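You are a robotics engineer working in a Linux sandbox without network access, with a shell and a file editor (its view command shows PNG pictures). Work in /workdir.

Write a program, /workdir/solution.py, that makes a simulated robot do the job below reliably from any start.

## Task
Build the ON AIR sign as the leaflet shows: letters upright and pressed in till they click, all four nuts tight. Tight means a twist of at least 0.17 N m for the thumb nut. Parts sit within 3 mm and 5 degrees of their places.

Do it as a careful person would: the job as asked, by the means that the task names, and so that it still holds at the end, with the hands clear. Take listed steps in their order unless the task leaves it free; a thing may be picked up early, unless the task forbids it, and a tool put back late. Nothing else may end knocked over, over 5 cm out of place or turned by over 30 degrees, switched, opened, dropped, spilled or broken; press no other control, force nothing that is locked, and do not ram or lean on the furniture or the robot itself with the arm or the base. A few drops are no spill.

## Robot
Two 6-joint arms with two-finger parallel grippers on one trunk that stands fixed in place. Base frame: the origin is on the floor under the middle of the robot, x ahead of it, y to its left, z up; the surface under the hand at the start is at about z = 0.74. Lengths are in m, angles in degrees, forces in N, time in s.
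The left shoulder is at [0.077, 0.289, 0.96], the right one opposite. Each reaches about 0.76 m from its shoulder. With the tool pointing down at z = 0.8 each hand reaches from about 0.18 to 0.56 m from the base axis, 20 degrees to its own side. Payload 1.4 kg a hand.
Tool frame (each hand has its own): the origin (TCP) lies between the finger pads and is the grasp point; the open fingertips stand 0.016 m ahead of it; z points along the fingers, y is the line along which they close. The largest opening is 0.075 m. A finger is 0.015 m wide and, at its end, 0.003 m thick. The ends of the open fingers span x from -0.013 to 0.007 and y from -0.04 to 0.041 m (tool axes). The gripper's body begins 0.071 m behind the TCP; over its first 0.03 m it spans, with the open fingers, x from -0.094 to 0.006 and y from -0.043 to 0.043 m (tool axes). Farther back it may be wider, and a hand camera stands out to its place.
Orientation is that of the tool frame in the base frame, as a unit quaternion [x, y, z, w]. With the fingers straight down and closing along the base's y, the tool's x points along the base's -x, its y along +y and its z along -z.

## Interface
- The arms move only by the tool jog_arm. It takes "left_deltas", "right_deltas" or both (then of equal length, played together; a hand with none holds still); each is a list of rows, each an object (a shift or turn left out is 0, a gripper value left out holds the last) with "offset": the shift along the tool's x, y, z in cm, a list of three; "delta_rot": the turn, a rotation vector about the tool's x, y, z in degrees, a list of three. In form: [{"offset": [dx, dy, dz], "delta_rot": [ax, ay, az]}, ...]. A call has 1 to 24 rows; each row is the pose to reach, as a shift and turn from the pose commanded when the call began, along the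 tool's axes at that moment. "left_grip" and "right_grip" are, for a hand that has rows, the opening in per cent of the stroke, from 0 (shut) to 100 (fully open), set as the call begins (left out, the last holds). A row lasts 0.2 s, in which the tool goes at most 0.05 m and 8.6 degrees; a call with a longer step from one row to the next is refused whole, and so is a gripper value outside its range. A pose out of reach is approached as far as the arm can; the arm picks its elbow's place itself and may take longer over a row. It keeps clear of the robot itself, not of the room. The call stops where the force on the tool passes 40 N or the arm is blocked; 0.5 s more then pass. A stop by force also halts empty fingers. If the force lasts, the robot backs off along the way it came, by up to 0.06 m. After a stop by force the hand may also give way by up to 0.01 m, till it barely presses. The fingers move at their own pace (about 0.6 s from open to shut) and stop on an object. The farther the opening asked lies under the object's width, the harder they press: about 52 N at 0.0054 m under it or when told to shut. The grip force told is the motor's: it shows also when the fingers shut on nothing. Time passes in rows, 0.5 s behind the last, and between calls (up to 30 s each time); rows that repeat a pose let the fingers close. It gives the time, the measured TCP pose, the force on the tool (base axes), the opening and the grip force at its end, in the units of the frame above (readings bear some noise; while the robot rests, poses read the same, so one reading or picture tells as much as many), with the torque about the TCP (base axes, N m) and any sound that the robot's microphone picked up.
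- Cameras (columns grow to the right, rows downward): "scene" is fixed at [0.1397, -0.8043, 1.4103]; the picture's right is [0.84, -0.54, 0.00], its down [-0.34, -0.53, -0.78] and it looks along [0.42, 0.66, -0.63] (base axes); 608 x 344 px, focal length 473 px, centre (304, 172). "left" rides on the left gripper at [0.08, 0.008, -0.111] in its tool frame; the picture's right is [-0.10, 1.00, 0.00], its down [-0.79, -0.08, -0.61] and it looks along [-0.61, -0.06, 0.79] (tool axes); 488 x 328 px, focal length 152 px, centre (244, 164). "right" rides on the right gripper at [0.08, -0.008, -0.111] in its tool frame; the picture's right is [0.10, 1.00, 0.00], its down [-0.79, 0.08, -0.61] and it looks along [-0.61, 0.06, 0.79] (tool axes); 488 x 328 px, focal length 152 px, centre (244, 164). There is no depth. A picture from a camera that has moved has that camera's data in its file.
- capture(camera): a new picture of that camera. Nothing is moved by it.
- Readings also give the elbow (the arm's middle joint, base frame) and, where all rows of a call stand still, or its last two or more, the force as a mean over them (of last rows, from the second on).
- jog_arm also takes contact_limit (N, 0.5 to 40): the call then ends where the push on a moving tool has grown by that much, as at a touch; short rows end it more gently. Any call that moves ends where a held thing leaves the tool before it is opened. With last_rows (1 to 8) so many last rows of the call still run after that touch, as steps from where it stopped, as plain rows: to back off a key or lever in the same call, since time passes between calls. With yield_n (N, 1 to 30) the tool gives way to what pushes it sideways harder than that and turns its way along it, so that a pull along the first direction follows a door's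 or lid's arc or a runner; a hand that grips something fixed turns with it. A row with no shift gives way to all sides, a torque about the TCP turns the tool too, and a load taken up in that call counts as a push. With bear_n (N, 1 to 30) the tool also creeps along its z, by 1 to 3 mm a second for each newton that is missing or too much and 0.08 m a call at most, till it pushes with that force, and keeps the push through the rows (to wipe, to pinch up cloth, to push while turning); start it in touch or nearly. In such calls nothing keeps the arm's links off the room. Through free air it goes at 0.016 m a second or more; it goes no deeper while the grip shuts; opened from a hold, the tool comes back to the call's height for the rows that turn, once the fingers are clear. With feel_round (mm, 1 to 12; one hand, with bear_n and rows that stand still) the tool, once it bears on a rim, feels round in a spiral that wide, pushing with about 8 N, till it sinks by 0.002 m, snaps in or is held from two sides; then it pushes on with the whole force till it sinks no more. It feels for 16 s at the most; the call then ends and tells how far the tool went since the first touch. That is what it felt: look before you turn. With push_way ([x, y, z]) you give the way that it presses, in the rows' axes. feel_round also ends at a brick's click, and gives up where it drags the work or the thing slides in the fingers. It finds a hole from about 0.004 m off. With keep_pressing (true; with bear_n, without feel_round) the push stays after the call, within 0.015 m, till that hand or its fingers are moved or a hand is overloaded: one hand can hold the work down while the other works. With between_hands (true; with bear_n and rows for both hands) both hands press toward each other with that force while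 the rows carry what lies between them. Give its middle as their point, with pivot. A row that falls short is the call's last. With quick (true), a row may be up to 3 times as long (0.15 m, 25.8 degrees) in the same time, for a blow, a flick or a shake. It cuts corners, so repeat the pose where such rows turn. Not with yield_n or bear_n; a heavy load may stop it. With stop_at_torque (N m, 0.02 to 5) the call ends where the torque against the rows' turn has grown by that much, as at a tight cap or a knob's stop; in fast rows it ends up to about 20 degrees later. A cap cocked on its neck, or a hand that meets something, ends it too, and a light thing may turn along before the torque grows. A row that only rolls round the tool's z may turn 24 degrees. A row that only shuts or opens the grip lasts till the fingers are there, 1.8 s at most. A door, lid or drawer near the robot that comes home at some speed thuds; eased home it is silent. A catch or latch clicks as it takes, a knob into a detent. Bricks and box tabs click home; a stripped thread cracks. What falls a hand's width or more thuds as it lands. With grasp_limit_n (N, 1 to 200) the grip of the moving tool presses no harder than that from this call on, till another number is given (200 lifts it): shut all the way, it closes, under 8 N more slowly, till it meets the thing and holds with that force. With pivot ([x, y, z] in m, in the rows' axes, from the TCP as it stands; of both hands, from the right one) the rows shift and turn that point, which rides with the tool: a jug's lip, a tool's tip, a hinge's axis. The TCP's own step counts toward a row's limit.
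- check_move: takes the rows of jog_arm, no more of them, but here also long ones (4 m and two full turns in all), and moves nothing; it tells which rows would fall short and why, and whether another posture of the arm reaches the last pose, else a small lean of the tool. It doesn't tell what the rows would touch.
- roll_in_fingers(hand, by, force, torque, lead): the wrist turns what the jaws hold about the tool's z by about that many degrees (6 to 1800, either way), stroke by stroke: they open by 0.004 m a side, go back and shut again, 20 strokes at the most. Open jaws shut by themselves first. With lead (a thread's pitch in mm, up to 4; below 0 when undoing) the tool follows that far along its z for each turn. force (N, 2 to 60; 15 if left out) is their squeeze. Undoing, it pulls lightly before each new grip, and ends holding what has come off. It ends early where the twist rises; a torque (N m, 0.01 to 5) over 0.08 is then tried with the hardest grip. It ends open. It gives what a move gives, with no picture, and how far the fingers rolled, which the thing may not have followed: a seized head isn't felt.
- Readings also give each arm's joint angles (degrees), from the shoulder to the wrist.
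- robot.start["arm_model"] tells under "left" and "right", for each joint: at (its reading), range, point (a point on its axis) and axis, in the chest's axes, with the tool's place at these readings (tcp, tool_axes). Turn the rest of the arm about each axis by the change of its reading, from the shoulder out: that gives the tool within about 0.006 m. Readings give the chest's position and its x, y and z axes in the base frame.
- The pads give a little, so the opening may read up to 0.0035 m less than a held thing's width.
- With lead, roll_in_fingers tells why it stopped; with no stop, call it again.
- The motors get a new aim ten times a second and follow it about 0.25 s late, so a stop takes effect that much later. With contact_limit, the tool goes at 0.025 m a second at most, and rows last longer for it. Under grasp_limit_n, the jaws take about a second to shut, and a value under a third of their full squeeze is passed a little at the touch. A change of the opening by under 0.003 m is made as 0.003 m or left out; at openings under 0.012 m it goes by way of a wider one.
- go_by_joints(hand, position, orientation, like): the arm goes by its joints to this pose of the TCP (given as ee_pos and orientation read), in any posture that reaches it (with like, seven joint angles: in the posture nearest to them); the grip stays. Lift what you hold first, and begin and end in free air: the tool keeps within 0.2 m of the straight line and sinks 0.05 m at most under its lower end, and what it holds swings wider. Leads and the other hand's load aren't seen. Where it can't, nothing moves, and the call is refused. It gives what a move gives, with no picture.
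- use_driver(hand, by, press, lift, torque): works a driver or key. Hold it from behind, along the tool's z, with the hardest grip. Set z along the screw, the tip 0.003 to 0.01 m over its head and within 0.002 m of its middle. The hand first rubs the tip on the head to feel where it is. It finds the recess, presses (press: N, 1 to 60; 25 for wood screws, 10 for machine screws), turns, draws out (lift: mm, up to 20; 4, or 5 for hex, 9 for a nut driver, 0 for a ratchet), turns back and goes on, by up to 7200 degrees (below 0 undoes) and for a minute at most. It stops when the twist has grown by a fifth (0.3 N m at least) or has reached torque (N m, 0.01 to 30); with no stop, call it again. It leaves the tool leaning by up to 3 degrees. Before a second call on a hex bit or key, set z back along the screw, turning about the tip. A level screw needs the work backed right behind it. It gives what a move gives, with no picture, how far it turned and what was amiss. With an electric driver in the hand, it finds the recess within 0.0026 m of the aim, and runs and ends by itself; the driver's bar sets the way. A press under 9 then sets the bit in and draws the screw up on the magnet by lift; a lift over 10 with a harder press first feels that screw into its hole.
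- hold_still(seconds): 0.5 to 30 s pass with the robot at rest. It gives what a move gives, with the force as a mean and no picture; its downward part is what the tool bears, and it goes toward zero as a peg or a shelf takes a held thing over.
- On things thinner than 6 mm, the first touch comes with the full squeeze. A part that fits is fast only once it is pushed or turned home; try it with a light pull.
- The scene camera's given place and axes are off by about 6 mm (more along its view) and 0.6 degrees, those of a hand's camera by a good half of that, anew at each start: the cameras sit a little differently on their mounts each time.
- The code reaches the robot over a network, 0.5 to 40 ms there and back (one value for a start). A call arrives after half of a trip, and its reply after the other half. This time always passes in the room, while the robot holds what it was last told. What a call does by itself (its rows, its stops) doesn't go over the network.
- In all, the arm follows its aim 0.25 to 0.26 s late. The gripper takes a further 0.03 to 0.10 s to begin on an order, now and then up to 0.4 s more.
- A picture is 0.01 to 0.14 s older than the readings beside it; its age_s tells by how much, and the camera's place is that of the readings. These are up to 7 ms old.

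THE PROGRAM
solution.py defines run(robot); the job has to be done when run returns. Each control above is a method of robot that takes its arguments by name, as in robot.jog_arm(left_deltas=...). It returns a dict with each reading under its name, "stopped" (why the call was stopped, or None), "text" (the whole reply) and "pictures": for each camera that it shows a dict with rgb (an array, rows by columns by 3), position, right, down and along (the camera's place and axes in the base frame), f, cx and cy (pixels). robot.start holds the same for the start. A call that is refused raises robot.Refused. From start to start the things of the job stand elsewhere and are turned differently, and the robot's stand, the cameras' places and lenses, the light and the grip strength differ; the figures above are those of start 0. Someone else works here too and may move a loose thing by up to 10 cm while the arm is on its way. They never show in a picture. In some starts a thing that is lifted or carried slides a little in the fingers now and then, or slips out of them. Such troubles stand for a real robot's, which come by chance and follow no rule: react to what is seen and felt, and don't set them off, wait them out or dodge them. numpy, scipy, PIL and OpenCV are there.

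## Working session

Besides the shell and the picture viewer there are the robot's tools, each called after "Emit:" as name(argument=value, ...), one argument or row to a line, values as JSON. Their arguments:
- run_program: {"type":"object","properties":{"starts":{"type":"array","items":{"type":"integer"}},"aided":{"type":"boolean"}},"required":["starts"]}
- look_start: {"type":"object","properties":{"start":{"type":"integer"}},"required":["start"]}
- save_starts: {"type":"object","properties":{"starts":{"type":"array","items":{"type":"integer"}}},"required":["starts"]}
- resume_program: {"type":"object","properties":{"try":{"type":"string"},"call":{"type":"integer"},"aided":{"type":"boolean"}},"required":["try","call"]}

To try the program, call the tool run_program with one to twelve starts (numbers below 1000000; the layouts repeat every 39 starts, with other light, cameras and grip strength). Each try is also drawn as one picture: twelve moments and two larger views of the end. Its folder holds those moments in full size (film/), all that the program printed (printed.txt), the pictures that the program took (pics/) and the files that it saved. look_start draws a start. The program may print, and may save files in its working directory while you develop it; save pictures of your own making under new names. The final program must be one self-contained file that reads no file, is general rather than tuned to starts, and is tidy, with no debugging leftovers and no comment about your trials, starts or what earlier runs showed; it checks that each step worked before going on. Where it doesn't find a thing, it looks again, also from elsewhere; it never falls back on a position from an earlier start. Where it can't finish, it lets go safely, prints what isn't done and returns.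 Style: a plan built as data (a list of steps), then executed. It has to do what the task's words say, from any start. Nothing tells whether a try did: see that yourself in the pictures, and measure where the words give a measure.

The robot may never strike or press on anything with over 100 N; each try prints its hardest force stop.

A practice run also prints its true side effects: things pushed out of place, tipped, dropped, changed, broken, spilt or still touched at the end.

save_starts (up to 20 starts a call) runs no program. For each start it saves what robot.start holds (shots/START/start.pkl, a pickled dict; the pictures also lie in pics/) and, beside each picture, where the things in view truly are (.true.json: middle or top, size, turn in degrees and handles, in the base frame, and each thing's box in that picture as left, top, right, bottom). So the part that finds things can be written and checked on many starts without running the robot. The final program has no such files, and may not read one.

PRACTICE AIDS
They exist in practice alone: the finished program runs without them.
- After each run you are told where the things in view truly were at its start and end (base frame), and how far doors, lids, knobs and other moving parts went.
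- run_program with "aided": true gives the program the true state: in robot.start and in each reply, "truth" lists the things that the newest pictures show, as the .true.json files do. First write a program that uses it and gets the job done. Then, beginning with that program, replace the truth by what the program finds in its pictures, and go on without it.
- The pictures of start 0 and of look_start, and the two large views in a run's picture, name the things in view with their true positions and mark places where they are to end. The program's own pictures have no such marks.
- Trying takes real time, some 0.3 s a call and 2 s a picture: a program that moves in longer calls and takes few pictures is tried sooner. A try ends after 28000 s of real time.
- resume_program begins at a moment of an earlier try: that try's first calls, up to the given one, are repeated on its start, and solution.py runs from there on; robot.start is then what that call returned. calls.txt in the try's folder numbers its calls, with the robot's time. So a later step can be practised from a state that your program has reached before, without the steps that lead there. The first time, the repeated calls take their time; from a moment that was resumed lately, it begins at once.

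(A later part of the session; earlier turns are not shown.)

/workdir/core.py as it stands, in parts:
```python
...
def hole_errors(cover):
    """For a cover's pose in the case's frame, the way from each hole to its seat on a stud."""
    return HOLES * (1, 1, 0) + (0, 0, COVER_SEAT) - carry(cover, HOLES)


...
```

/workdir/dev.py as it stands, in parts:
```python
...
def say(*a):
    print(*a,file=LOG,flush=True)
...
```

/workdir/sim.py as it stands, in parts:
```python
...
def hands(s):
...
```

View /workdir/v/a.png

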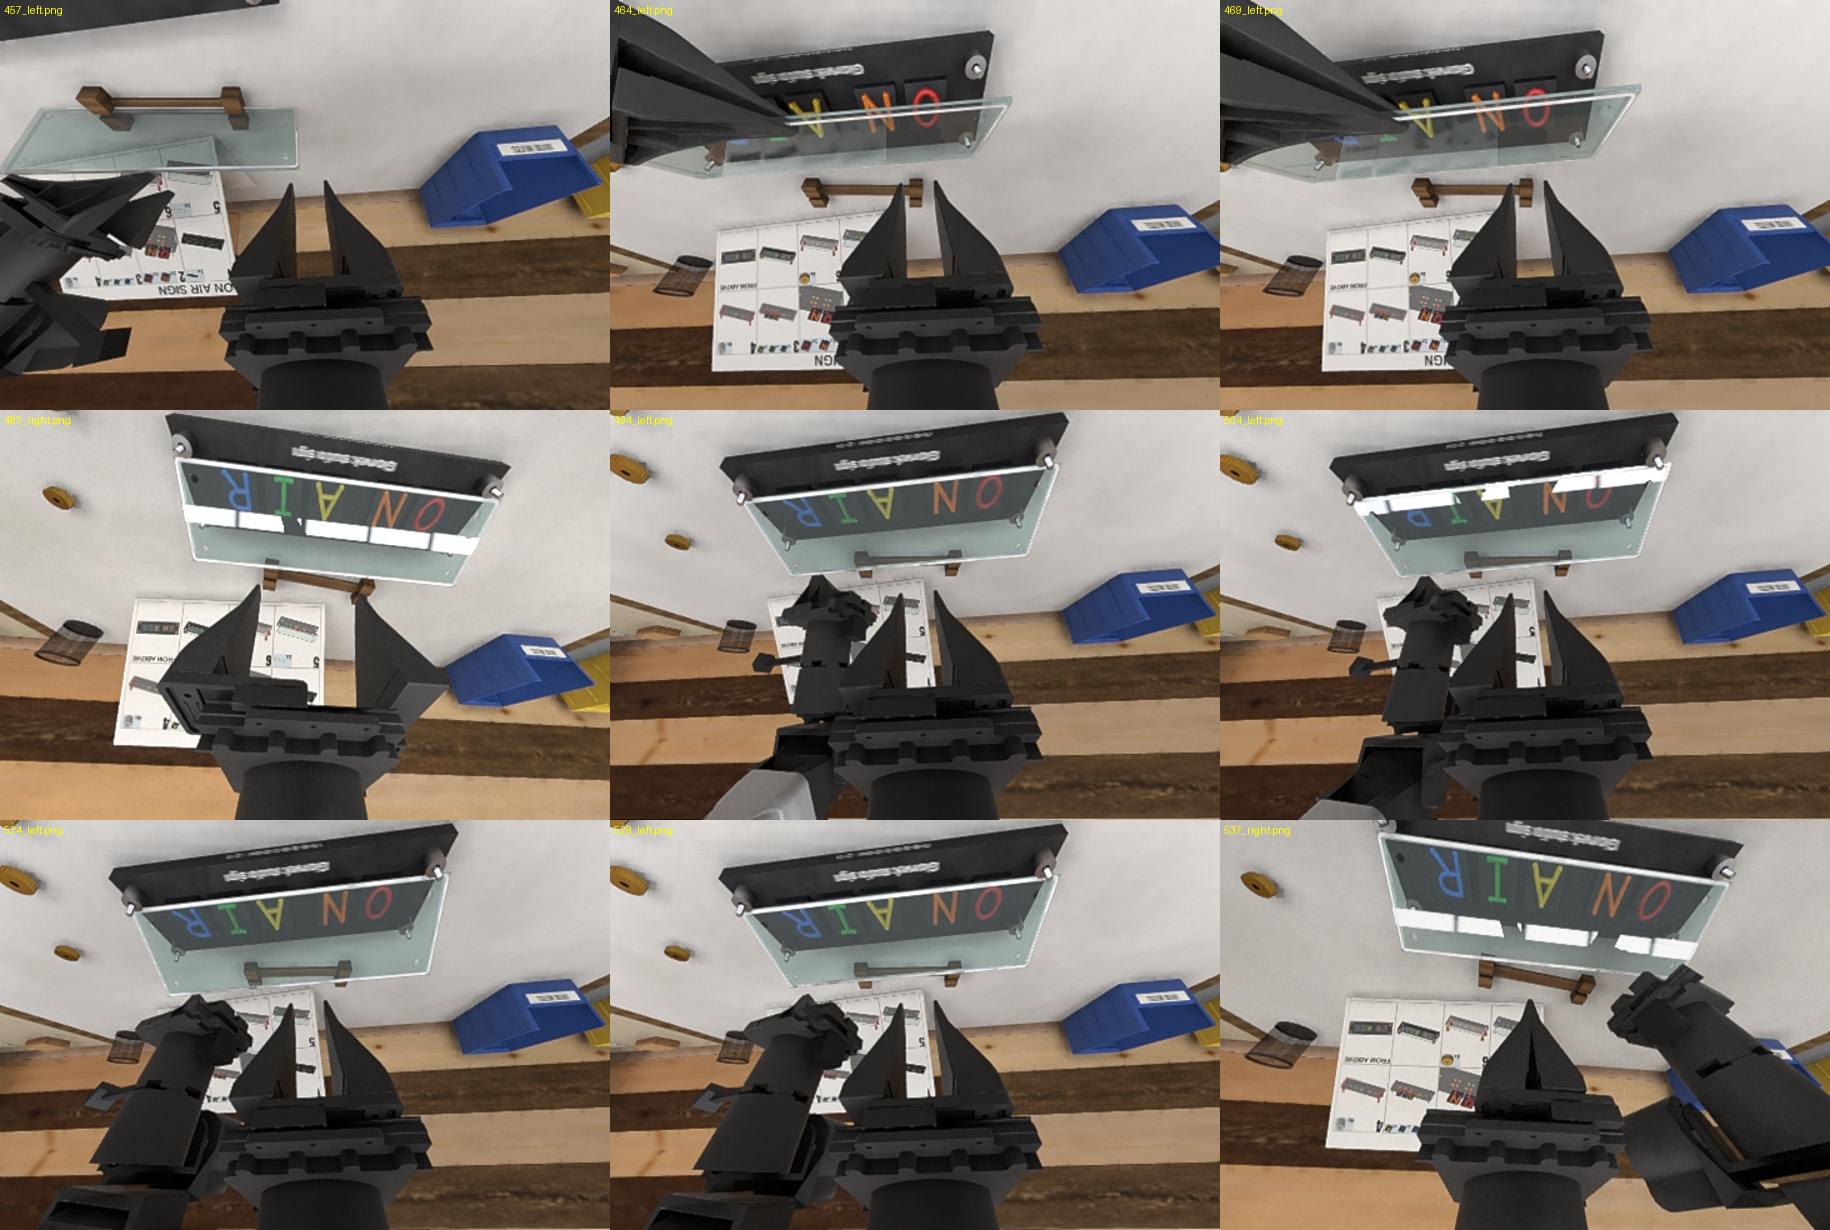

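```bash
cd /workdir && cat > x12.py <<'E'
PLAN=PLAN[:11]
TRIES=4
_nc=nudge_cover
def nudge_cover(hands,holes,way,beyond):
    say('NUDGE',holes,way,beyond)
    if abs(hole_errors(hands.bench.cover)[:,1]).max()>0.015: raise SystemExit
    return _nc(hands,holes,way,beyond)
E
python3 build.py dev.py xc.py xr.py x12.py; cat src/c_arm.py
```

```text
import ok


# ---------------------------------------------------------------------------------------------
# An arm: its true pose, and moves that allow for the friction in its joints
# ---------------------------------------------------------------------------------------------

# How an arm differs from its readings: the joints' offsets, their give per N m of the arm's own weight,
# the slack in the base joint, and the misplacement of the arm's foot and of the tool.
OFFSET, GIVE, SLACK, FOOT, TOOL = slice(0, 6), slice(6, 12), 12, slice(13, 19), slice(19, 25)
FAULT_MEAN = np.r_[np.zeros(6), 0, 0.08, 0.05, 0.7, 1.7, 0, 0.1, 0.01, 0, -0.004, 0, -1.0, 0, np.zeros(6)]
FAULT_SIGMA = np.r_[1, 1, 1, 2.5, 1.5, 2.5, 1e-3, 0.06, 0.06, 0.4, 0.7, 1e-3, 0.06,
                    0.008, 0.008, 0.008, 0.7, 1.0, 0.1, 4e-4, 4e-4, 4e-4, 0.2, 0.2, 0.2]
LAG = np.array([0.11, 0.7, 0.45, 0.38, 0.18, 0.22])
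STIFFNESS = np.radians([80.0, 80, 80, 10, 10, 10])
MOST_GIVE = 9.3
TOUCH_FORCE, FRICTION_FORCE, BUMP_FORCE = 2.2, 7.0, 11.0
GIVE_PER_NEWTON = 0.00011
AIM_SCATTER = 0.00085
ROW_SHIFT, ROW_TURN, ROWS = 0.044, 7.5, 24
OVERREACH, STRETCHED_ELBOW = 3, 24
SMALL_PART = circle(0.015, 0.01, 4)


class Setback(Exception):
    """Something went wrong that a fresh try may mend."""


class Arm:
    def __init__(self, robot, name):
        self.robot, self.name, self.side = robot, name, SIDES[name]
        self.fault = FAULT_MEAN.copy()
        self.mount = camera_mount(self.side)
        self.lead = np.zeros(6)
        self.slack = 0.0
        self.load = None
        self.heard_click = False
        self.note(robot.start)

    def hear(self, reply):
        self.heard_click |= any(sound in reply.get("text", "").partition("heard:")[2] for sound in ("snap", "click"))
        return reply

    def note(self, reply):
        """Takes in the readings of a reply."""
        reading = frame(Rotation.from_quat(reply[self.name + "_orientation"]).as_matrix(), reply[self.name + "_ee_pos"])
        joints = backward(self.side, reading)
        self.joints = joints if np.isfinite(joints).all() else np.delete(reply[self.name + "_joint angles"], 2)
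        self.opening = reply[self.name + "_gripper_width"]
        self.clamping = reply[self.name + "_grip_force"] > 3 and self.opening > 0.001
        self.force = np.array(reply.get(self.name + "_mean force", reply[self.name + "_wrist_force"]))
        self.twist = reply[self.name + "_ft_torque"][Z]
        self.reply = self.hear(reply)
        return reply

    def true_pose(self, joints, fault=None, slack=None):
        """Where the tool is when the joints read so."""
        fault = self.fault if fault is None else fault
        bent = joints + fault[OFFSET] + fault[GIVE] * gravity_load(self.side, joints)
        bent[..., 0] -= fault[SLACK] * (self.slack if slack is None else slack)
        foot = shift(*foot_of(self.side))
        misplaced = foot @ small_motion(fault[FOOT]) @ inverse(foot)
        return misplaced @ forward(self.side, bent)[0] @ small_motion(fault[TOOL])

    @property
    def tool(self):
        return self.true_pose(self.joints)

    def joints_for(self, tool, slack=0.0):
        """The readings at which the tool truly has a pose (or each of several)."""
        foot = shift(*foot_of(self.side))
        ideal = foot @ inverse(foot @ small_motion(self.fault[FOOT])) @ tool @ inverse(small_motion(self.fault[TOOL]))
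        bent = backward(self.side, ideal)
        joints = bent - self.fault[OFFSET]
        for _ in range(2):
            joints = bent - self.fault[OFFSET] - self.fault[GIVE] * gravity_load(self.side, joints)
        joints[..., 0] += self.fault[SLACK] * slack
        return joints

    def joints_near(self, tool):
        """The readings for a tool pose, which is drawn in a little if it lies just beyond the arm's reach."""
        inward = (foot_of(self.side) - place_of(tool)) * (1, 1, 0)
        pulls = np.array([shift(*pull * inward / norm(inward)) for pull in np.arange(0, 0.013, 0.001)])
        choices = self.joints_for(pulls @ tool, self.slack)
        return choices[np.argmax(choices[:, 2] > STRETCHED_ELBOW)]

    def jacobian(self):
        """The tool's shift and turn (base axes, radians) per radian of each joint."""
        poses = forward(self.side, self.joints + np.vstack([np.zeros(6), 0.01 * np.eye(6)]))[0]
        turns = Rotation.from_matrix(poses[1:, :3, :3] @ poses[0, :3, :3].T).as_rotvec()
        return np.c_[place_of(poses[1:]) - place_of(poses[0]), turns].T / np.radians(0.01)

    def send(self, aims, opening=None, pace=1.0, rest=1, **options):
        """Moves the joints' aims through these values; tells whether they were all reached."""
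        aim, rows = self.joints + self.lead, []
        if not len(aims) or not np.isfinite(aims).all():
            raise Setback("a place is out of reach")
        for target in aims:
            start = rows[-1] if rows else aim
            probe = forward(self.side, np.linspace(start, target, 9))[0]
            steps = as_step(inverse(probe[:-1]) @ probe[1:])
            count = 8 * max(norm(steps[:, :3]).max() / ROW_SHIFT, norm(steps[:, 3:]).max() / ROW_TURN) / pace
            rows += list(np.linspace(start, target, int(count) + 2)[1:])
        rows += [rows[-1]] * rest
        if opening is not None:
            options[self.name + "_grip"] = float(np.clip(100 * opening / STROKE, 0, 100))
        for first in range(0, len(rows), ROWS):
            batch = np.array(rows[first:first + ROWS])
            steps = as_step(inverse(forward(self.side, aim)[0]) @ forward(self.side, batch)[0])
            options[self.name + "_deltas"] = [{"offset": list(100 * s[:3]), "delta_rot": list(s[3:])} for s in steps]
            reply = self.note(self.robot.jog_arm(**options))
            if reply["stopped"] or "out of reach" in reply["text"]:
                self.lead = np.zeros(6)
                return False
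            aim = batch[-1]
        self.lead = aim - self.joints
        return True

    def follow(self, path, trust=1.0, **options):
        """Moves the joints through these readings, each aim leading by what its joint will lag. `trust` is the
        share of the remaining error that is put down to bias, and so is allowed for from now on."""
        last, lead, aims = self.joints, self.lead, []
        for joints in np.clip(path, JOINT_LOW + 1, JOINT_HIGH - 1):
            moves = np.abs(joints - last) > 0.012
            lead = np.where(moves, np.sign(joints - last) * LAG, lead)
            self.slack = np.clip(self.slack + (joints[0] - last[0]) / 0.1, -1, 1) if moves[0] else self.slack
            aims += [last + lead] * bool(not aims and moves.any()) + [np.where(moves, joints, last) + lead]
            last = np.where(moves, joints, last)
        done = self.send(aims, **options)
        self.slack = np.clip(self.slack + (self.joints[0] - last[0]) / 0.1, -1, 1)
        weight = COVER_WEIGHT if self.load and self.load.kind == "cover" else 0
        if done and abs(self.force[2] + weight) < TOUCH_FORCE and norm(self.force[:2]) < FRICTION_FORCE:
            self.lead += trust * (lead.clip(-LAG, LAG) - self.lead)
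        return done

    def line(self, goal, start=None, spacing=0.012):
        """The readings along the straight way to a tool pose."""
        start = self.tool if start is None else start
        step = as_step(inverse(start) @ goal)
        count = 1 + int(max(norm(step[:3]) / spacing, norm(step[3:]) / 6))
        return self.joints_for(between(start, goal, count), self.slack)

    def glide(self, goal, **options):
        path = self.line(goal)
        if joint_room(path).min() < -OVERREACH:
            raise Setback("a place is out of reach")
        return self.follow(path, **options)

    def way_up(self, joints, level):
        """The postures from one straight up to a level, drawn in toward the arm's foot as far as its reach demands."""
        tool = self.true_pose(joints)
        inward = (foot_of(self.side) - place_of(tool))[:2]
        for pull in np.arange(0, 0.2, 0.01) if tool[2, 3] < level else ():
            path = self.line(shift(*(pull * inward / norm(inward)), level - tool[2, 3]) @ tool, tool)
            if strain(path[-1]) < np.inf and joint_room(path).min() > 0:
                return np.vstack([joints, path])
        return joints[None]

    def rise(self, height):
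        if height > 0:
            self.follow(self.way_up(self.joints, self.tool[2, 3] + height))

    def miss(self, goal, points=SMALL_PART):
        """How far these points on the tool lie from where a goal has them: sideways, and up or down."""
        errors = carry(self.tool, points) - carry(goal, points)
        return np.array([norm(errors[:, :2]).max(), abs(errors[:, 2].mean())])

    def grip(self, opening, force=200):
        """Opens or shuts the fingers where they are."""
        self.send([self.joints + self.lead], opening, rest=0, grasp_limit_n=force)

    def holds_load(self):
        return max(0.001, self.load.width - 0.006) < self.opening < self.load.width + 0.003

    def give_under(self, force, point):
        """How far beyond the joints their aims must lie for the tool to push so at a point."""
        wrench = np.r_[force, np.cross(point - place_of(self.tool), force)]
        return self.jacobian().T @ wrench / STIFFNESS

    def picture(self):
        picture = self.hear(self.robot.capture(camera=self.name))["pictures"][self.name]
        return View(picture, self.tool @ self.mount, self.tool, self.opening, self.joints, self.slack)

    def aim_view(self, view):
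        """Gives a view of this arm the pose that the calibration now tells."""
        view.tool = self.true_pose(view.joints, slack=view.slack)
        view.camera = view.tool @ self.mount
        return view

    def learn_mount(self, views):
        """Finds the camera's true place on the hand from the fingers in its pictures."""
        covariance = spread(0.003, 0.3)
        for view in views + views[:1]:
            fit = fit_fingers(self.aim_view(view), covariance + spread(3e-4, 0.01))
            if fit.agreed.min() >= 8:
                self.mount = inverse(fit.pose) @ view.camera
                covariance = inverse(inverse(covariance) + fit.information)


class Descent:
    """A way down to a tool pose. It rocks the tool slightly about some of its points, so that shoulder,
    elbow and wrist all keep moving: a joint that barely moves sticks, and spoils the landing."""
    HOP = 0.014
    ROCKS = np.linspace(-2.5, 2.5, 21)

    def __init__(self, arm, goal, points=SMALL_PART):
        self.arm, self.goal, self.points, self.doubt = arm, goal, points, 6.0
        joints = arm.joints_near(goal)
        self.heading = turn(Z, -arm.side * joints[0])
        slopes = np.array([arm.joints_near(shift(*step) @ goal) - joints for step in -1e-4 * np.eye(3)]) / 1e-4
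        top, hop, bottom = (arm.joints_for(self.pose(height, self.ROCKS)) for height in (0.021, self.HOP, -0.013))
        margins = (np.abs(hop - joints)[:, 1:4] / (AIM_SCATTER * norm(slopes.T)[1:4])).min(axis=1)
        merits = np.where(np.minimum(joint_room(top), joint_room(bottom)) > 1, margins.clip(max=5), -9)
        self.rock = self.ROCKS[np.argmax(merits - 0.5 * np.abs(self.ROCKS) - np.minimum(strain(hop), 9))]

    def pose(self, height, rock):
        pivot = shift(*carry(self.goal, self.points).mean(axis=0)) @ self.heading
        return shift(z=height) @ pivot @ turn(Y, rock * height / self.HOP) @ inverse(pivot) @ self.goal

    def go(self, height, trust=0.0, **options):
        joints = self.arm.joints_near(self.pose(height, self.rock))
        if joint_room(joints) < -OVERREACH or not self.arm.follow([joints], trust, **options):
            raise Setback("the arm was stopped on its way down")

    @property
    def borne(self):
        return self.arm.force[2] > TOUCH_FORCE

    @property
    def height(self):
        """How far above the goal the tool is, allowing for its give under a push."""
        rise = carry(self.arm.tool, self.points) - carry(self.goal, self.points)
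        return rise[:, 2].mean() + GIVE_PER_NEWTON * self.arm.force[2]

    def alight(self, tolerance, height=0.0):
        """Hops down to a height until it is met, sideways and vertically; tells whether it was."""
        for attempt in range(8):
            trust = self.doubt / (self.doubt + 1)
            self.doubt = trust + 0.08
            self.go(height + self.HOP)
            self.go(height, trust, pace=0.15, rest=2)
            if norm(self.arm.force[:2]) > max(BUMP_FORCE, 2 * self.arm.force[2]):
                raise Setback("the arm is held back on its way down")
            miss = self.arm.miss(self.pose(height, self.rock), self.points)
            if (miss < np.array(tolerance) * (1 + 0.15 * attempt)).all():
                return True
            if self.borne and self.height > height + 0.004:
                break
        return False

    def lean(self):
        """Pushes straight down a little: a far-stretched arm is too soft to feel a touch otherwise."""
        push = self.arm.give_under(np.array([0, 0, -TOUCH_FORCE]), carry(self.arm.tool, self.points).mean(axis=0))
        self.arm.send([self.arm.joints + self.arm.lead + push], pace=0.15, rest=2)

    def sink(self, heights, enough):
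        """Goes down through some heights until something bears the tool or it is low enough; returns its height."""
        for height in heights:
            self.go(height, pace=0.08, rest=2)
            if not self.borne and self.height > max(height + 0.003, enough):
                self.lean()
            if self.borne or self.height < enough:
                break
        return self.height

    def touch(self, tolerance, enough=-1.0):
        """Goes down until something bears the tool or a height is passed; returns the height reached."""
        if self.alight((tolerance, 0.004), 0.006) or not self.borne:
            if self.sink((-0.005, -0.009, -0.013), enough) >= enough and not self.borne:
                raise Setback("nothing was felt where something should be")
        return self.height


class Calibration:
    """A Kalman filter over both arms' faults and the case's x, y and yaw, fed with views of the case."""
    JITTER = spread(3e-4, 0.07)

    def __init__(self, arms):
        self.arms = arms
        self.state = np.r_[np.tile(FAULT_MEAN, len(arms)), np.zeros(3)]
        self.covariance = np.diag(np.r_[np.tile(FAULT_SIGMA, len(arms)), 1, 1, 100] ** 2)
        self.probes = np.r_[np.tile(FAULT_SIGMA, len(arms)), 1e-3, 1e-3, 0.1] * 0.01

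    @staticmethod
    def case_at(state):
        return shift(*state[-3:-1], TABLE) @ turn(Z, state[-1])

    @property
    def case(self):
        return self.case_at(self.state)

    def fault_of(self, arm, state):
        return state[:-3].reshape(len(self.arms), -1)[self.arms.index(arm)]

    def loosen_case(self, distance, degrees, pose=None):
        """Allows for the case having been moved, to about a pose if one is given."""
        self.covariance[-3:, -3:] += np.diag([distance, distance, degrees]) ** 2
        if pose is not None:
            self.state[-3:] = *place_of(pose)[:2], yaw_of(pose)

    def predict(self, arm, view, state):
        """The case in the tool's frame, its slopes by the state, and its scatter from the arm's jitter."""
        def seen(at):
            return inverse(arm.true_pose(view.joints, self.fault_of(arm, at), view.slack)) @ self.case_at(at)

        case = seen(state)
        probed = np.array([seen(state + probe) for probe in np.diag(self.probes)])
        slopes = as_step(inverse(case) @ probed).T / self.probes
        lever = as_step(inverse(case) @ np.array([small_motion(step) for step in 1e-4 * np.eye(6)]) @ case).T / 1e-4
        return case, slopes, lever @ self.JITTER @ lever.T

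    def doubt(self, arm, view):
        """The covariance of the case's pose in a view."""
        _, slopes, jitter = self.predict(arm, view, self.state)
        return slopes @ self.covariance @ slopes.T + jitter

    def surprise(self, arm, view, fit):
        """By how many standard deviations a fit is off: if the case has stayed put, and if it has slid."""
        error = as_step(inverse(self.case) @ fit.pose)
        scatter = self.doubt(arm, view) + 2 * inverse(fit.information + 1e-3 * np.eye(6))
        return [np.sqrt(error @ np.linalg.solve(scatter + slide, error))
                for slide in (0, spread((0.1, 0.1, 0), (0, 0, 30)))]

    def update(self, arm, view, fit):
        """Learns from the case as fitted in a view, and brings the view's pose up to date."""
        measured, state = inverse(view.tool) @ fit.pose, self.state
        for _ in range(3):
            case, slopes, jitter = self.predict(arm, view, state)
            scatter = slopes @ self.covariance @ slopes.T + jitter + 2 * inverse(fit.information + 1e-3 * np.eye(6))
            gain = self.covariance @ slopes.T @ inverse(scatter)
            state = self.state + gain @ (as_step(inverse(case) @ measured) + slopes @ (state - self.state))
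        self.state, self.covariance = state, self.covariance - gain @ scatter @ gain.T
        for each in self.arms:
            each.fault = self.fault_of(each, state)
        return arm.aim_view(view).tool @ measured
```

Emit:
run_program(
  starts=[233],
  aided=true,
)

```text
start 233: the program ran to its end; ended at 734 s after 460 calls; force stops 0; side effects: none; picture: runs/091_start233/film.png
truly, at the start (base frame, m): sign case middle [0.455, -0.1, 0.768], turned -90.0 degrees; spacer sleeve middle [0.293, -0.053, 0.75], turned -39.0 degrees; spacer sleeve middle [0.279, -0.33, 0.75], turned -157.0 degrees; spacer sleeve middle [0.497, -0.422, 0.75], turned -10.0 degrees; spacer sleeve middle [0.453, -0.527, 0.75], turned 94.0 degrees; clear cover middle [0.609, -0.097, 0.802], turned -97.0 degrees; red letter tile middle [0.418, 0.171, 0.749], turned -131.0 degrees; orange letter tile middle [0.659, 0.21, 0.749], turned -151.0 degrees; yellow letter tile middle [0.332, 0.183, 0.749], turned -117.0 degrees; green letter tile middle [0.501, 0.264, 0.749], turned -8.0 degrees; blue letter tile middle [0.313, -0.149, 0.749], turned -163.0 degrees; thumb nut middle [0.398, -0.39, 0.747], turned -34.0 degrees; thumb nut middle [0.337, -0.24, 0.747], turned 84.0 degrees; thumb nut middle [0.345, -0.328, 0.747], turned 57.0 degrees; thumb nut middle [0.5, -0.466, 0.747], turned 15.0 degrees; cover stand middle [0.609, -0.097, 0.752], turned -97.0 degrees
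truly, at the end (base frame, m): sign case middle [0.457, -0.1, 0.768], turned -89.0 degrees; spacer sleeve middle [0.491, 0.062, 0.771], turned 99.0 degrees; spacer sleeve middle [0.424, -0.262, 0.771], turned -116.0 degrees; spacer sleeve middle [0.495, -0.261, 0.771], turned 79.0 degrees; spacer sleeve middle [0.42, 0.062, 0.771], turned 76.0 degrees; clear cover middle [0.458, -0.099, 0.783], turned -89.0 degrees; red letter tile middle [0.456, 0.016, 0.766], turned -89.0 degrees; orange letter tile middle [0.456, -0.036, 0.766], turned 91.0 degrees; yellow letter tile middle [0.457, -0.112, 0.766], turned -89.0 degrees; green letter tile middle [0.458, -0.164, 0.766], turned -89.0 degrees; blue letter tile middle [0.459, -0.216, 0.766], turned -90.0 degrees; thumb nut middle [0.398, -0.39, 0.747], turned -34.0 degrees; thumb nut middle [0.337, -0.24, 0.747], turned 84.0 degrees; thumb nut middle [0.345, -0.328, 0.747], turned 57.0 degrees; thumb nut middle [0.5, -0.466, 0.747], turned 15.0 degrees
The sign is built.
```

```bash
cd /workdir && sed -n '/=====STEP 10/,$p' runs/091_start233/log.txt | cut -c1-260 | head -70
```

```text
=====STEP 10 lay the cover over the studs cpu 65 real 466 sim 667.6
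CHECKPOINT s10 426
COVERWAY right [   0.    -45.72    0.     29.58 -110.4  -110.4 ] 4
  #427 672.7 jog_ r n=20  [608.5 -98.  897.5] F [-1.9, -0.11, -0.43] w 0.0226 T 0.03 
  #428 673.6 jog_ r n=1 {'grasp_limit_n': 200, 'right_grip': 48.0} [608.3 -97.9 897. ] F [-3.32, -0.32, -0.32] w 0.0359 T 0.0 
  #429 677.1 jog_ l n=15  [551.4  99.6 936.1] F [-2.13, 0.79, -0.42] w 0.0226 T 0.0 
  #430 capture 76
  #431 680.7 jog_ l n=15  [272.  409.6 931.8] F [1.29, 0.59, 0.38] w 0.0226 T 0.05 
  #432 682.7 jog_ r n=7  [613.3 -95.4 855.9] F [-1.2, -0.7, 1.9] w 0.0359 T -0.04 
  #433 684.3 jog_ r n=5 {'grasp_limit_n': 200, 'right_grip': 0.0} [606.  -93.8 858.3] F [4.54, 0.28, 0.42] w 0.0047 T 0.02 
  #434 685.8 jog_ r n=5  [599.  -96.8 889.9] F [-1.1, 0.6, -3.0] w 0.0047 T 0.02 
  #435 689.8 jog_ r n=17  [408.2 -98.8 858.3] F [-0.4, -1.1, -0.4] w 0.0047 T -0.02 
  #436 693.6 jog_ l n=16  [456.1  15.6 891.9] F [-2.73, 1.46, -0.7] w 0.0226 T -0.04 
  #437 capture 77
COVER left [  1.55   0.69  84.69 -30.57  -0.38  -1.  ] holes z [20.47 57.08 23.99 60.6 ] TRUE cover ([0.457, -0.101, 0.822], -91.0, 150, [0.79, 0.853]) case ([0.455, -0.1, 0.768], -90.0) [([0.601, -0.098, 0.752], -97.0, 0)]
  #438 695.1 jog_ r n=3  [404.8 -97.6 864.2] F [0.2, -0.6, -1.7] w 0.0047 T -0.03 
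  #439 696.7 jog_ r n=5  [410.3 -97.3 855.3] F [-0.22, -0.41, -0.39] w 0.0047 T -0.03 
  #440 697.9 jog_ r n=3  [ 403.7 -100.3  869.7] F [-0.2, 0.2, -2.0] w 0.0047 T 0.0 
  #441 699.6 jog_ r n=6  [406.9 -99.1 857.3] F [-0.42, -0.17, -1.81] w 0.0047 T 0.03 
ALIGHT (True, array([2.99, 3.  ])) (5.9s)
  #442 capture 78
COVER left [  1.74   0.48  85.31 -28.79  -0.14  -0.04] holes z [23.36 58.04 24.19 58.87] TRUE cover ([0.457, -0.101, 0.822], -90.0, 152, [0.793, 0.851]) case ([0.455, -0.1, 0.768], -90.0) [([0.601, -0.098, 0.752], -97.0, 0)]
  #443 700.9 jog_ r n=3  [405.9 -99.1 863.6] F [0.2, 0.3, -4.1] w 0.0047 T -0.02 
  #444 702.6 jog_ r n=6  [410.1 -98.  851.6] F [-0.45, -0.01, -0.98] w 0.0047 T 0.01 
ALIGHT (True, array([1.14, 1.03])) (2.2s)
  #445 706.4 jog_ l n=16  [277.  410.4 927.2] F [1.4, 0.71, 0.45] w 0.0226 T 0.01 
  #446 707.5 jog_ r n=3  [409.  -97.1 845.9] F [-0.6, -0.8, -0.5] w 0.0047 T 0.03 
  #447 710.2 jog_ r n=12  [407.4 -96.4 841.2] F [-8.2, -3.6, 3.8] w 0.0047 T -0.4 right hand out of reach, approached as far as the arm can: row 11 (row 11: joint 4 at its end (1 is at the shoulder); short by 0.004 m and 0.0 degrees)
  #448 711.3 jog_ r n=3 {'right_grip': 16.224846191960264} [407.7 -96.7 821.5] F [-1.0, -0.2, 0.2] w 0.0117 T -0.1 
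  #449 712.5 jog_ r n=3 {'right_grip': 44.14989746130684} [409.8 -97.  822.4] F [0.1, -0.1, -2.8] w 0.0328 T -0.04 
  #450 713.6 jog_ r n=3 {'right_grip': 72.07494873065342} [411.1 -95.5 825.3] F [-1.7, -0.5, -1.6] w 0.0538 T -0.03 
  #451 714.7 jog_ r n=3 {'right_grip': 100.0} [416.1 -95.4 827.4] F [-2.8, -0.3, -3.1] w 0.0749 T 0.01 
  #452 715.8 jog_ r n=3  [417.8 -94.6 824.2] F [-0.9, 0.3, 1.4] w 0.0749 T -0.01 
  #453 717.1 jog_ r n=4  [402.7 -96.6 832.7] F [0.2, -0.1, -1.0] w 0.0749 T 0.0 
  #454 719.1 jog_ r n=7  [402.1 -96.8 884.5] F [-0.2, -0.4, -0.7] w 0.0749 T 0.0 
  #455 723.8 jog_ r n=21  [ 268.8 -425.7  929.3] F [-0.38, 0.29, -0.78] w 0.0749 T 0.01 
  #456 727.1 jog_ r n=13  [ 457.3 -123.6  942.4] F [-2.13, -0.76, -0.49] w 0.0749 T -0.02 
  #457 capture 79
COVER right [-0.8   0.54 44.22 -0.22  0.05  0.2 ] holes z [-0.27  0.   -0.57 -0.3 ] TRUE cover ([0.458, -0.099, 0.783], -89.0, 180, [0.781, 0.786]) case ([0.457, -0.1, 0.768], -89.0) [([0.601, -0.098, 0.752], -97.0, 0)]
  #458 729.4 jog_ r n=8  [ 612.7 -209.3  864.7] F [-3.2, -0.55, -0.31] w 0.0749 T -0.05 
  #459 capture 80
LOOK  (0.5s)
  #460 733.9 jog_ r n=14  [ 264.9 -428.3  931. ] F [1.68, -0.76, 0.39] w 0.0749 T -0.03 
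```

```bash
cd /workdir && cat > cv1.py <<'E'
import glob,re,numpy as np
rows=[]
for f in sorted(glob.glob('runs/0[6-9]*/log.txt')):
    t=open(f).read()
    if '=====STEP 10' not in t: continue
    t=t.split('=====STEP 10')[1].split('=====STEP')[0]
    L=[l for l in t.split('\n') if l.startswith(('COVER ','COVERWAY','SETBACK'))]
    C=[l for l in L if l.startswith('COVER ')]
    if len(C)<3: continue
    v=[np.array(re.findall(r'\[([^\]]*)\]',c)[0].split(),float) for c in C]
    z=[np.array(re.findall(r'\[([^\]]*)\]',c)[1].split(),float) for c in C]
    way=[l for l in L if l.startswith('COVERWAY')]
    w=np.array(re.findall(r'\[([^\]]*)\]',way[-1])[0].split(),float) if way else np.zeros(6)
    tilt=max(abs(v[1][3]),abs(v[1][4]))
    s=np.sign(v[1][1])
    print(f.split('/')[1],way[-1].split()[1][0] if way else '-','x%4.0f'%w[0],'held',np.round(v[1][[0,1,2,3,4]]).astype(int),'after',np.round(v[2][:3],1),np.round(z[2]).astype(int),'n',len(C),sum(l.startswith('SETB') for l in L))
E
python3 cv1.py 2>&1 | awk '$1>="070"' | cut -c1-150
```

```text
070_start78 r x   0 held [ -2   4  83 -24   0] after [ 0.6  6.5 60.4] [15 16 15 17] n 171 5
070_start79 l x  20 held [ -3  -5  94   2 -30] after [ 2.3 -2.2 92.8] [37 62 35 60] n 4 12
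070_start80 r x -20 held [ -3   7  92 -32   0] after [ 0.7 11.9 58.7] [ 2 16 12 27] n 11 1
070_start81 l x -20 held [  3   1  84 -20   0] after [-0.9 -1.2 44.6] [-1  0  0  1] n 3 0
070_start82 l x   0 held [  1   8  89 -28   0] after [-0.3  6.1 52.5] [ 0  1 15 16] n 9 0
070_start83 r x   0 held [  0   6  90 -32   0] after [-1.2 -0.5 44.1] [-1 -1  0  0] n 3 0
070_start84 l x   0 held [ 0 -5 83  0 31] after [ 1.3  1.2 44. ] [ 1 -1  0 -2] n 3 1
070_start85 r x  20 held [ -2   2  83 -20   0] after [ 1.1  1.1 44.1] [-2  0 -1  1] n 3 0
070_start86 l x -40 held [  2   7  86 -24   0] after [-0.2  0.  44.5] [-1  0  0  1] n 3 1
070_start87 r x   0 held [ -1   4  82 -20   0] after [-0.4  1.  44.2] [-1  0  0  0] n 3 0
070_start88 r x -20 held [ -2   4  85 -20   0] after [ 1.3 -1.  44.4] [0 0 0 0] n 3 0
070_start89 l x -40 held [  1   4  86 -24   0] after [-0.9  1.1 44.1] [-1  0 -1  0] n 3 0
071_start100 r x   0 held [ -4   3  88 -24   0] after [ 1.3 -1.4 44.1] [ 0  0 -1 -1] n 3 0
071_start101 l x -40 held [  1  -2  81  -1 -32] after [ 1.2 -1.  45.2] [1 0 1 1] n 3 0
071_start90 r x  20 held [ 2 -5 88 -1 44] after [ 0.4 -9.7 59.2] [17  2 27 13] n 10 0
071_start91 r x  20 held [ -1   3  86 -20   0] after [ 1.6 -1.2 44.8] [0 0 0 0] n 3 0
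071_start92 l x -60 held [ -1   1  78 -16   1] after [-0.4  1.1 44.7] [0 0 0 0] n 3 0
071_start93 r x  20 held [ -1   5  86 -24   0] after [-2.5  8.6 60.8] [16 16 17 17] n 17 0
071_start94 l x -20 held [  4   5  84 -25   1] after [-1.1 -1.4 44.6] [0 0 0 0] n 3 0
071_start95 l x -20 held [  3   5  87 -24   0] after [ 0.   8.  59.2] [14 28  2 16] n 10 0
071_start96 r x -20 held [ -1   4  86 -24   0] after [-3.5 10.2 60.8] [16 16 16 16] n 17 0
071_start97 r x  60 held [  1   4  81 -20   0] after [ 1.5 -0.2 44.4] [0 0 0 0] n 3 0
071_start98 r x  80 held [  2   4  84 -16   0] after [ 1.  -1.2 44.5] [0 0 0 0] n 3 0
071_start99 l x -80 held [  1   3  83 -20   0] after [ 0.8  2.5 52.9] [17 17  0  0] n 9 0
079_start102 l x -80 held [ 0 -8 91  0 43] after [-19.1   6.2  16. ] [-57 -69  12   1] n 9 9
079_start103 l x -40 held [ 3 -5 79  1 19] after [ 1.4 -0.7 44.4] [ 1  0 -1 -1] n 3 1
079_start104 l x -80 held [  2   1  79 -21   1] after [-0.7  0.9 44.5] [0 0 0 0] n 3 0
079_start105 l x   0 held [  1  10  84 -28   0] after [-1.3 -0.5 44.1] [-1  0  0  1] n 3 0
079_start106 r x -20 held [ -1   4  88 -24   0] after [-0.2  0.7 44.7] [-1  0  1  1] n 3 1
079_start107 r x -20 held [  2   6  85 -20   0] after [ 1.  -0.9 44.4] [ 0  0 -1  0] n 3 0
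079_start117 r x   0 held [ -1   5  87 -24   0] after [-0.9  5.8 60.8] [16 16 16 16] n 15 0
079_start118 l x -20 held [  2  -3  84  -1 -32] after [ 0.7  1.1 44.8] [0 0 1 0] n 3 1
079_start127 r x -20 held [ -2   2  82 -20   0] after [ 0.8 -1.1 44.2] [-1 -1  0  0] n 3 0
079_start130 r x  20 held [ -2   5  86 -20   0] after [ 0.8  0.6 44.8] [0 0 0 0] n 3 0
079_start134 l x   0 held [  0   2  83 -24   0] after [ 1.8  5.8 59.7] [16 16 14 14] n 10 0
083_start102 l x -80 held [ 0 -3 89  0 44] after [-1.2  0.8 45.1] [0 0 1 1] n 3 0
083_start12 r x   0 held [-1 -3 89  0 43] after [-0.6  1.3 45. ] [1 0 1 1] n 3 0
083_start2 r x   0 held [ -2   4  90 -32   0] after [-1.4  0.2 44.1] [-1 -1  0  0] n 3 0
083_start23 l x -40 held [-2  1 82  0 31] after [ 1.  -0.5 45. ] [1 1 0 0] n 3 0
083_start27 l x   0 held [ -2   5  88 -28   1] after [ 0.7 -0.1 44.5] [-1  0  0  1] n 3 0
083_start32 r x   0 held [ -2   1  85 -27   0] after [ 0.5  1.4 44.5] [ 1  1 -1 -1] n 3 0
083_start36 r x   0 held [ -1   4  91 -32   0] after [-1.2  0.1 45.4] [0 0 2 2] n 3 0
083_start4 l x -20 held [  3   3  88 -28   0] after [ 0.9 -0.2 44.7] [-1  0  0  1] n 3 0
083_start5 r x   0 held [ -1   5  90 -32   0] after [-1.1 -0.5 44.5] [-1  0  0  1] n 3 0
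083_start8 l x   0 held [ -2   3  87 -24   1] after [ 0.1 -1.1 44.5] [-1  0  0  1] n 3 0
085_start108 l x   0 held [  1   4  85 -20   0] after [-1.2 -1.4 44.6] [0 1 0 0] n 3 0
086_start139 r x   0 held [ -2   2  85 -24   0] after [ 0.2  1.2 44.7] [-1  0  1  1] n 3 0
086_start142 l x -20 held [-1 -5 75  1 19] after [ 0.4  1.  44.8] [1 1 0 0] n 3 3
086_start144 l x   0 held [  3   4  88 -28   0] after [ 0.   0.2 44.4] [-1  0  0  1] n 3 0
086_start145 l x -20 held [  3   4  87 -24   1] after [-1.1 -1.6 44.2] [-1  0  0  0] n 3 0
086_start146 l x -20 held [  1   1  85 -25   1] after [-0.2 -1.2 44.1] [-1  0 -1  0] n 3 0
086_start147 l x -20 held [ 0  0 75 -8  0] after [-0.1 -1.3 45.2] [0 1 1 1] n 3 0
086_start151 l x   0 held [ -2  -3  85  -1 -44] after [ 0.4  0.5 45. ] [1 1 0 0] n 3 0
086_start157 l x -20 held [ -1   0  83  -1 -32] after [-0.1  1.3 44.7] [1 1 0 0] n 3 0
086_start160 l x -20 held [  2   0  90 -28   1] after [ 0.6 10.6 59. ] [ 2 16 13 27] n 11 0
086_start169 r x -20 held [-15  -5  94 -22   0] after [ 0.7  0.  44.4] [-1  0  0  1] n 3 0
086_start173 l x -20 held [  1   1  83 -24   0] after [-0.8  0.3 44.3] [-1  0  0  0] n 3 0
088_start195 r x  20 held [  1   2  84 -25   0] after [-0.3 -1.5 44.6] [-1  0  1  1] n 3 0
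088_start197 r x  40 held [  0   3  88 -28   0] after [-0.6 -0.4 43.7] [-2 -1 -1  0] n 3 1
088_start198 l x -20 held [ -2   2  82 -20   0] after [-0.4 -0.8 44.9] [1 1 0 0] n 3 0
088_start200 r x   0 held [  0   5  90 -32  -1] after [-1.4 -0.6 44.8] [0 0 0 0] n 3 0
088_start201 l x -20 held [ 1 -2 81  0 32] after [ 1.5 -0.2 44.6] [ 2  1 -1 -1] n 3 0
088_start202 r x  40 held [  0   0  84 -20   0] after [ 1.2  0.7 44. ] [-1  0 -1  0] n 3 0
088_start203 l x   0 held [  1   0  88 -24   1] after [-0.8 -1.  44.7] [0 0 0 1] n 3 0
088_start204 r x   0 held [ -2   2  85 -20   0] after [-0.  -1.1 44.4] [0 0 0 0] n 3 0
088_start205 r x -20 held [ -2   1  85 -20   0] after [ 1.2 -1.1 44.8] [0 0 1 1] n 3 0
088_start206 l x -40 held [ -1  -1  81 -24   1] after [-0.6  0.8 44.9] [ 1  1 -1  0] n 3 0
088_start207 r x   0 held [ 1 -3 89 -1 44] after [ 1.  -0.8 44.9] [1 1 0 0] n 3 0
088_start209 l x -60 held [ -2   0  79 -16   1] after [-1.2  0.8 44.4] [-1  0  0  0] n 3 0
089_start210 r x  20 held [ -3   1  86 -24   0] after [ 1.1 -1.6 44.4] [-1  0  0  1] n 3 0
089_start211 l x -20 held [  5   1  83 -24   0] after [-0.9 -1.1 44.6] [0 0 0 0] n 3 0
089_start213 r x -20 held [  0   4  87 -24   0] after [ 0.   0.3 44.8] [1 1 0 0] n 3 0
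089_start214 r x  60 held [  1   1  82 -20   0] after [ 0.8  1.  44.6] [0 0 0 0] n 3 0
089_start215 r x  40 held [ -1   0  84 -20   0] after [ 1.4  0.7 44.6] [0 1 0 0] n 3 0
089_start216 l x -80 held [  1  -1  82 -20   0] after [ 0.2 -1.7 43.9] [ 0  0 -1 -1] n 3 0
089_start218 l x -40 held [ 0  2 80  2 32] after [-0.3 -0.  45. ] [0 0 1 0] n 3 0
089_start219 l x -80 held [ 2 -4 88  0 43] after [-0.9  0.8 44.6] [0 0 1 0] n 3 0
089_start221 l x -80 held [ -1  -2  78 -21   1] after [-0.7  1.  44.6] [0 0 0 0] n 3 0
089_start226 r x   0 held [ -1   4  94 -32   1] after [-0.8 -0.9 45. ] [0 0 0 0] n 3 0
089_start227 r x   0 held [ -2   3  85 -28   0] after [-0.2 -0.6 44.1] [ 0  1 -1 -1] n 3 0
089_start228 l x -20 held [  2   2  85 -24   0] after [-1.   1.3 44.5] [0 0 0 0] n 3 0
091_start233 r x   0 held [  2   0  85 -29   0] after [-0.8  0.5 44.2] [ 0  0 -1  0] n 3 0
```

```bash
cd /workdir && cat > probe.py <<'E'
def run(robot):
    s=robot.start
    print({k:s[k] for k in s if k.startswith('right_') and k.split('_',1)[1] in('ee_pos','orientation','wrist_force','gripper_width','joint angles','grip_force')})
    print([l for l in s['text'].split('\n') if 'reach' in l or 'stopped' in l or 'heard' in l])
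    r=robot.capture(camera='scene')
    for t in r['truth']:
        if t['name'] in('clear cover','sign case'): print(t['name'],t['centre'],t['yaw'],t['tilt'],t['foot_top_z'])
E
cp probe.py solution.py
```

```text
(no output)
```

Emit:
resume_program(
  try="090_start233",
  call=431,
  aided=true,
)

```text
start 233: the program ran to its end; ended at 687 s after 1 calls; force stops 0; side effects: ns cover is still touched; picture: runs/092_start233/film.png
truly, at the start (base frame, m): sign case middle [0.455, -0.1, 0.768], turned -90.0 degrees; spacer sleeve middle [0.293, -0.053, 0.75], turned -39.0 degrees; spacer sleeve middle [0.279, -0.33, 0.75], turned -157.0 degrees; spacer sleeve middle [0.497, -0.422, 0.75], turned -10.0 degrees; spacer sleeve middle [0.453, -0.527, 0.75], turned 94.0 degrees; clear cover middle [0.609, -0.097, 0.802], turned -97.0 degrees; red letter tile middle [0.418, 0.171, 0.749], turned -131.0 degrees; orange letter tile middle [0.659, 0.21, 0.749], turned -151.0 degrees; yellow letter tile middle [0.332, 0.183, 0.749], turned -117.0 degrees; green letter tile middle [0.501, 0.264, 0.749], turned -8.0 degrees; blue letter tile middle [0.313, -0.149, 0.749], turned -163.0 degrees; thumb nut middle [0.398, -0.39, 0.747], turned -34.0 degrees; thumb nut middle [0.337, -0.24, 0.747], turned 84.0 degrees; thumb nut middle [0.345, -0.328, 0.747], turned 57.0 degrees; thumb nut middle [0.5, -0.466, 0.747], turned 15.0 degrees; cover stand middle [0.609, -0.097, 0.752], turned -97.0 degrees
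truly, at the end (base frame, m): sign case middle [0.455, -0.1, 0.768], turned -90.0 degrees; spacer sleeve middle [0.491, 0.062, 0.771], turned -83.0 degrees; spacer sleeve middle [0.42, -0.262, 0.771], turned -125.0 degrees; spacer sleeve middle [0.49, -0.262, 0.771], turned 76.0 degrees; spacer sleeve middle [0.418, 0.061, 0.771], turned 68.0 degrees; clear cover middle [0.47, -0.097, 0.81], turned -90.0 degrees; red letter tile middle [0.455, 0.016, 0.766], turned -90.0 degrees; orange letter tile middle [0.455, -0.036, 0.766], turned 90.0 degrees; yellow letter tile middle [0.455, -0.112, 0.766], turned -90.0 degrees; green letter tile middle [0.455, -0.164, 0.766], turned -91.0 degrees; blue letter tile middle [0.455, -0.216, 0.766], turned -90.0 degrees; thumb nut middle [0.398, -0.39, 0.747], turned -34.0 degrees; thumb nut middle [0.337, -0.24, 0.747], turned 84.0 degrees; thumb nut middle [0.345, -0.328, 0.747], turned 57.0 degrees; thumb nut middle [0.5, -0.466, 0.747], turned 15.0 degrees; cover stand middle [0.607, -0.098, 0.752], turned -96.0 degrees
{'right_ee_pos': [0.4113, -0.0899, 0.8434], 'right_orientation': [0.457, 0.662, 0.551, 0.222], 'right_wrist_force': [0.9, -0.9, -1.3], 'right_gripper_width': 0.0047, 'right_grip_force': 57.2, 'right_joint angles': [19.5, 41.7, 0.0, 154.7, -88.9, 76.7, 98.5]}
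[]
sign case [0.455, -0.1, 0.768] -90.0 0 [0.74, 0.797]
clear cover [0.47, -0.097, 0.81] -90.0 157 [0.786, 0.834]
```

Emit:
resume_program(
  try="090_start233",
  call=430,
  aided=true,
)

```text
start 233: the program ran to its end; ended at 683 s after 1 calls; force stops 0; side effects: ns cover is still touched; picture: runs/093_start233/film.png
truly, at the start (base frame, m): sign case middle [0.455, -0.1, 0.768], turned -90.0 degrees; spacer sleeve middle [0.293, -0.053, 0.75], turned -39.0 degrees; spacer sleeve middle [0.279, -0.33, 0.75], turned -157.0 degrees; spacer sleeve middle [0.497, -0.422, 0.75], turned -10.0 degrees; spacer sleeve middle [0.453, -0.527, 0.75], turned 94.0 degrees; clear cover middle [0.609, -0.097, 0.802], turned -97.0 degrees; red letter tile middle [0.418, 0.171, 0.749], turned -131.0 degrees; orange letter tile middle [0.659, 0.21, 0.749], turned -151.0 degrees; yellow letter tile middle [0.332, 0.183, 0.749], turned -117.0 degrees; green letter tile middle [0.501, 0.264, 0.749], turned -8.0 degrees; blue letter tile middle [0.313, -0.149, 0.749], turned -163.0 degrees; thumb nut middle [0.398, -0.39, 0.747], turned -34.0 degrees; thumb nut middle [0.337, -0.24, 0.747], turned 84.0 degrees; thumb nut middle [0.345, -0.328, 0.747], turned 57.0 degrees; thumb nut middle [0.5, -0.466, 0.747], turned 15.0 degrees; cover stand middle [0.609, -0.097, 0.752], turned -97.0 degrees
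truly, at the end (base frame, m): sign case middle [0.455, -0.1, 0.768], turned -90.0 degrees; spacer sleeve middle [0.491, 0.062, 0.771], turned -83.0 degrees; spacer sleeve middle [0.42, -0.262, 0.771], turned -125.0 degrees; spacer sleeve middle [0.49, -0.262, 0.771], turned 76.0 degrees; spacer sleeve middle [0.418, 0.061, 0.771], turned 68.0 degrees; clear cover middle [0.461, -0.098, 0.816], turned -90.0 degrees; red letter tile middle [0.455, 0.016, 0.766], turned -90.0 degrees; orange letter tile middle [0.455, -0.036, 0.766], turned 90.0 degrees; yellow letter tile middle [0.455, -0.112, 0.766], turned -90.0 degrees; green letter tile middle [0.455, -0.164, 0.766], turned -91.0 degrees; blue letter tile middle [0.455, -0.216, 0.766], turned -90.0 degrees; thumb nut middle [0.398, -0.39, 0.747], turned -34.0 degrees; thumb nut middle [0.337, -0.24, 0.747], turned 84.0 degrees; thumb nut middle [0.345, -0.328, 0.747], turned 57.0 degrees; thumb nut middle [0.5, -0.466, 0.747], turned 15.0 degrees; cover stand middle [0.607, -0.098, 0.752], turned -96.0 degrees
{'right_ee_pos': [0.4057, -0.0932, 0.8524], 'right_orientation': [0.469, 0.668, 0.539, 0.206], 'right_wrist_force': [-0.1, -0.2, -1.5], 'right_gripper_width': 0.0047, 'right_grip_force': 57.2, 'right_joint angles': [19.1, 35.4, 0.0, 156.6, -82.0, 75.9, 99.0]}
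[]
sign case [0.455, -0.1, 0.768] -90.0 0 [0.74, 0.797]
clear cover [0.461, -0.098, 0.816] -90.0 153 [0.789, 0.843]
```

Emit:
resume_program(
  try="090_start233",
  call=424,
  aided=true,
)

```text
start 233: the program ran to its end; ended at 673 s after 1 calls; force stops 0; side effects: ns cover is still touched; picture: runs/094_start233/film.png
truly, at the start (base frame, m): sign case middle [0.455, -0.1, 0.768], turned -90.0 degrees; spacer sleeve middle [0.293, -0.053, 0.75], turned -39.0 degrees; spacer sleeve middle [0.279, -0.33, 0.75], turned -157.0 degrees; spacer sleeve middle [0.497, -0.422, 0.75], turned -10.0 degrees; spacer sleeve middle [0.453, -0.527, 0.75], turned 94.0 degrees; clear cover middle [0.609, -0.097, 0.802], turned -97.0 degrees; red letter tile middle [0.418, 0.171, 0.749], turned -131.0 degrees; orange letter tile middle [0.659, 0.21, 0.749], turned -151.0 degrees; yellow letter tile middle [0.332, 0.183, 0.749], turned -117.0 degrees; green letter tile middle [0.501, 0.264, 0.749], turned -8.0 degrees; blue letter tile middle [0.313, -0.149, 0.749], turned -163.0 degrees; thumb nut middle [0.398, -0.39, 0.747], turned -34.0 degrees; thumb nut middle [0.337, -0.24, 0.747], turned 84.0 degrees; thumb nut middle [0.345, -0.328, 0.747], turned 57.0 degrees; thumb nut middle [0.5, -0.466, 0.747], turned 15.0 degrees; cover stand middle [0.609, -0.097, 0.752], turned -97.0 degrees
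truly, at the end (base frame, m): sign case middle [0.455, -0.1, 0.768], turned -90.0 degrees; spacer sleeve middle [0.491, 0.062, 0.771], turned -83.0 degrees; spacer sleeve middle [0.42, -0.262, 0.771], turned -125.0 degrees; spacer sleeve middle [0.49, -0.262, 0.771], turned 76.0 degrees; spacer sleeve middle [0.418, 0.061, 0.771], turned 68.0 degrees; clear cover middle [0.459, -0.099, 0.825], turned -90.0 degrees; red letter tile middle [0.455, 0.016, 0.766], turned -90.0 degrees; orange letter tile middle [0.455, -0.036, 0.766], turned 90.0 degrees; yellow letter tile middle [0.455, -0.112, 0.766], turned -90.0 degrees; green letter tile middle [0.455, -0.164, 0.766], turned -91.0 degrees; blue letter tile middle [0.455, -0.216, 0.766], turned -90.0 degrees; thumb nut middle [0.398, -0.39, 0.747], turned -34.0 degrees; thumb nut middle [0.337, -0.24, 0.747], turned 84.0 degrees; thumb nut middle [0.345, -0.328, 0.747], turned 57.0 degrees; thumb nut middle [0.5, -0.466, 0.747], turned 15.0 degrees; cover stand middle [0.607, -0.098, 0.752], turned -96.0 degrees
{'right_ee_pos': [0.4038, -0.0929, 0.8623], 'right_orientation': [0.472, 0.672, 0.533, 0.204], 'right_wrist_force': [-0.3, 0.1, -0.8], 'right_gripper_width': 0.0047, 'right_grip_force': 57.5, 'right_joint angles': [19.3, 30.4, 0.0, 157.3, -76.6, 76.3, 98.9]}
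[]
sign case [0.455, -0.1, 0.768] -90.0 0 [0.74, 0.797]
clear cover [0.459, -0.099, 0.825] -90.0 153 [0.797, 0.853]
```

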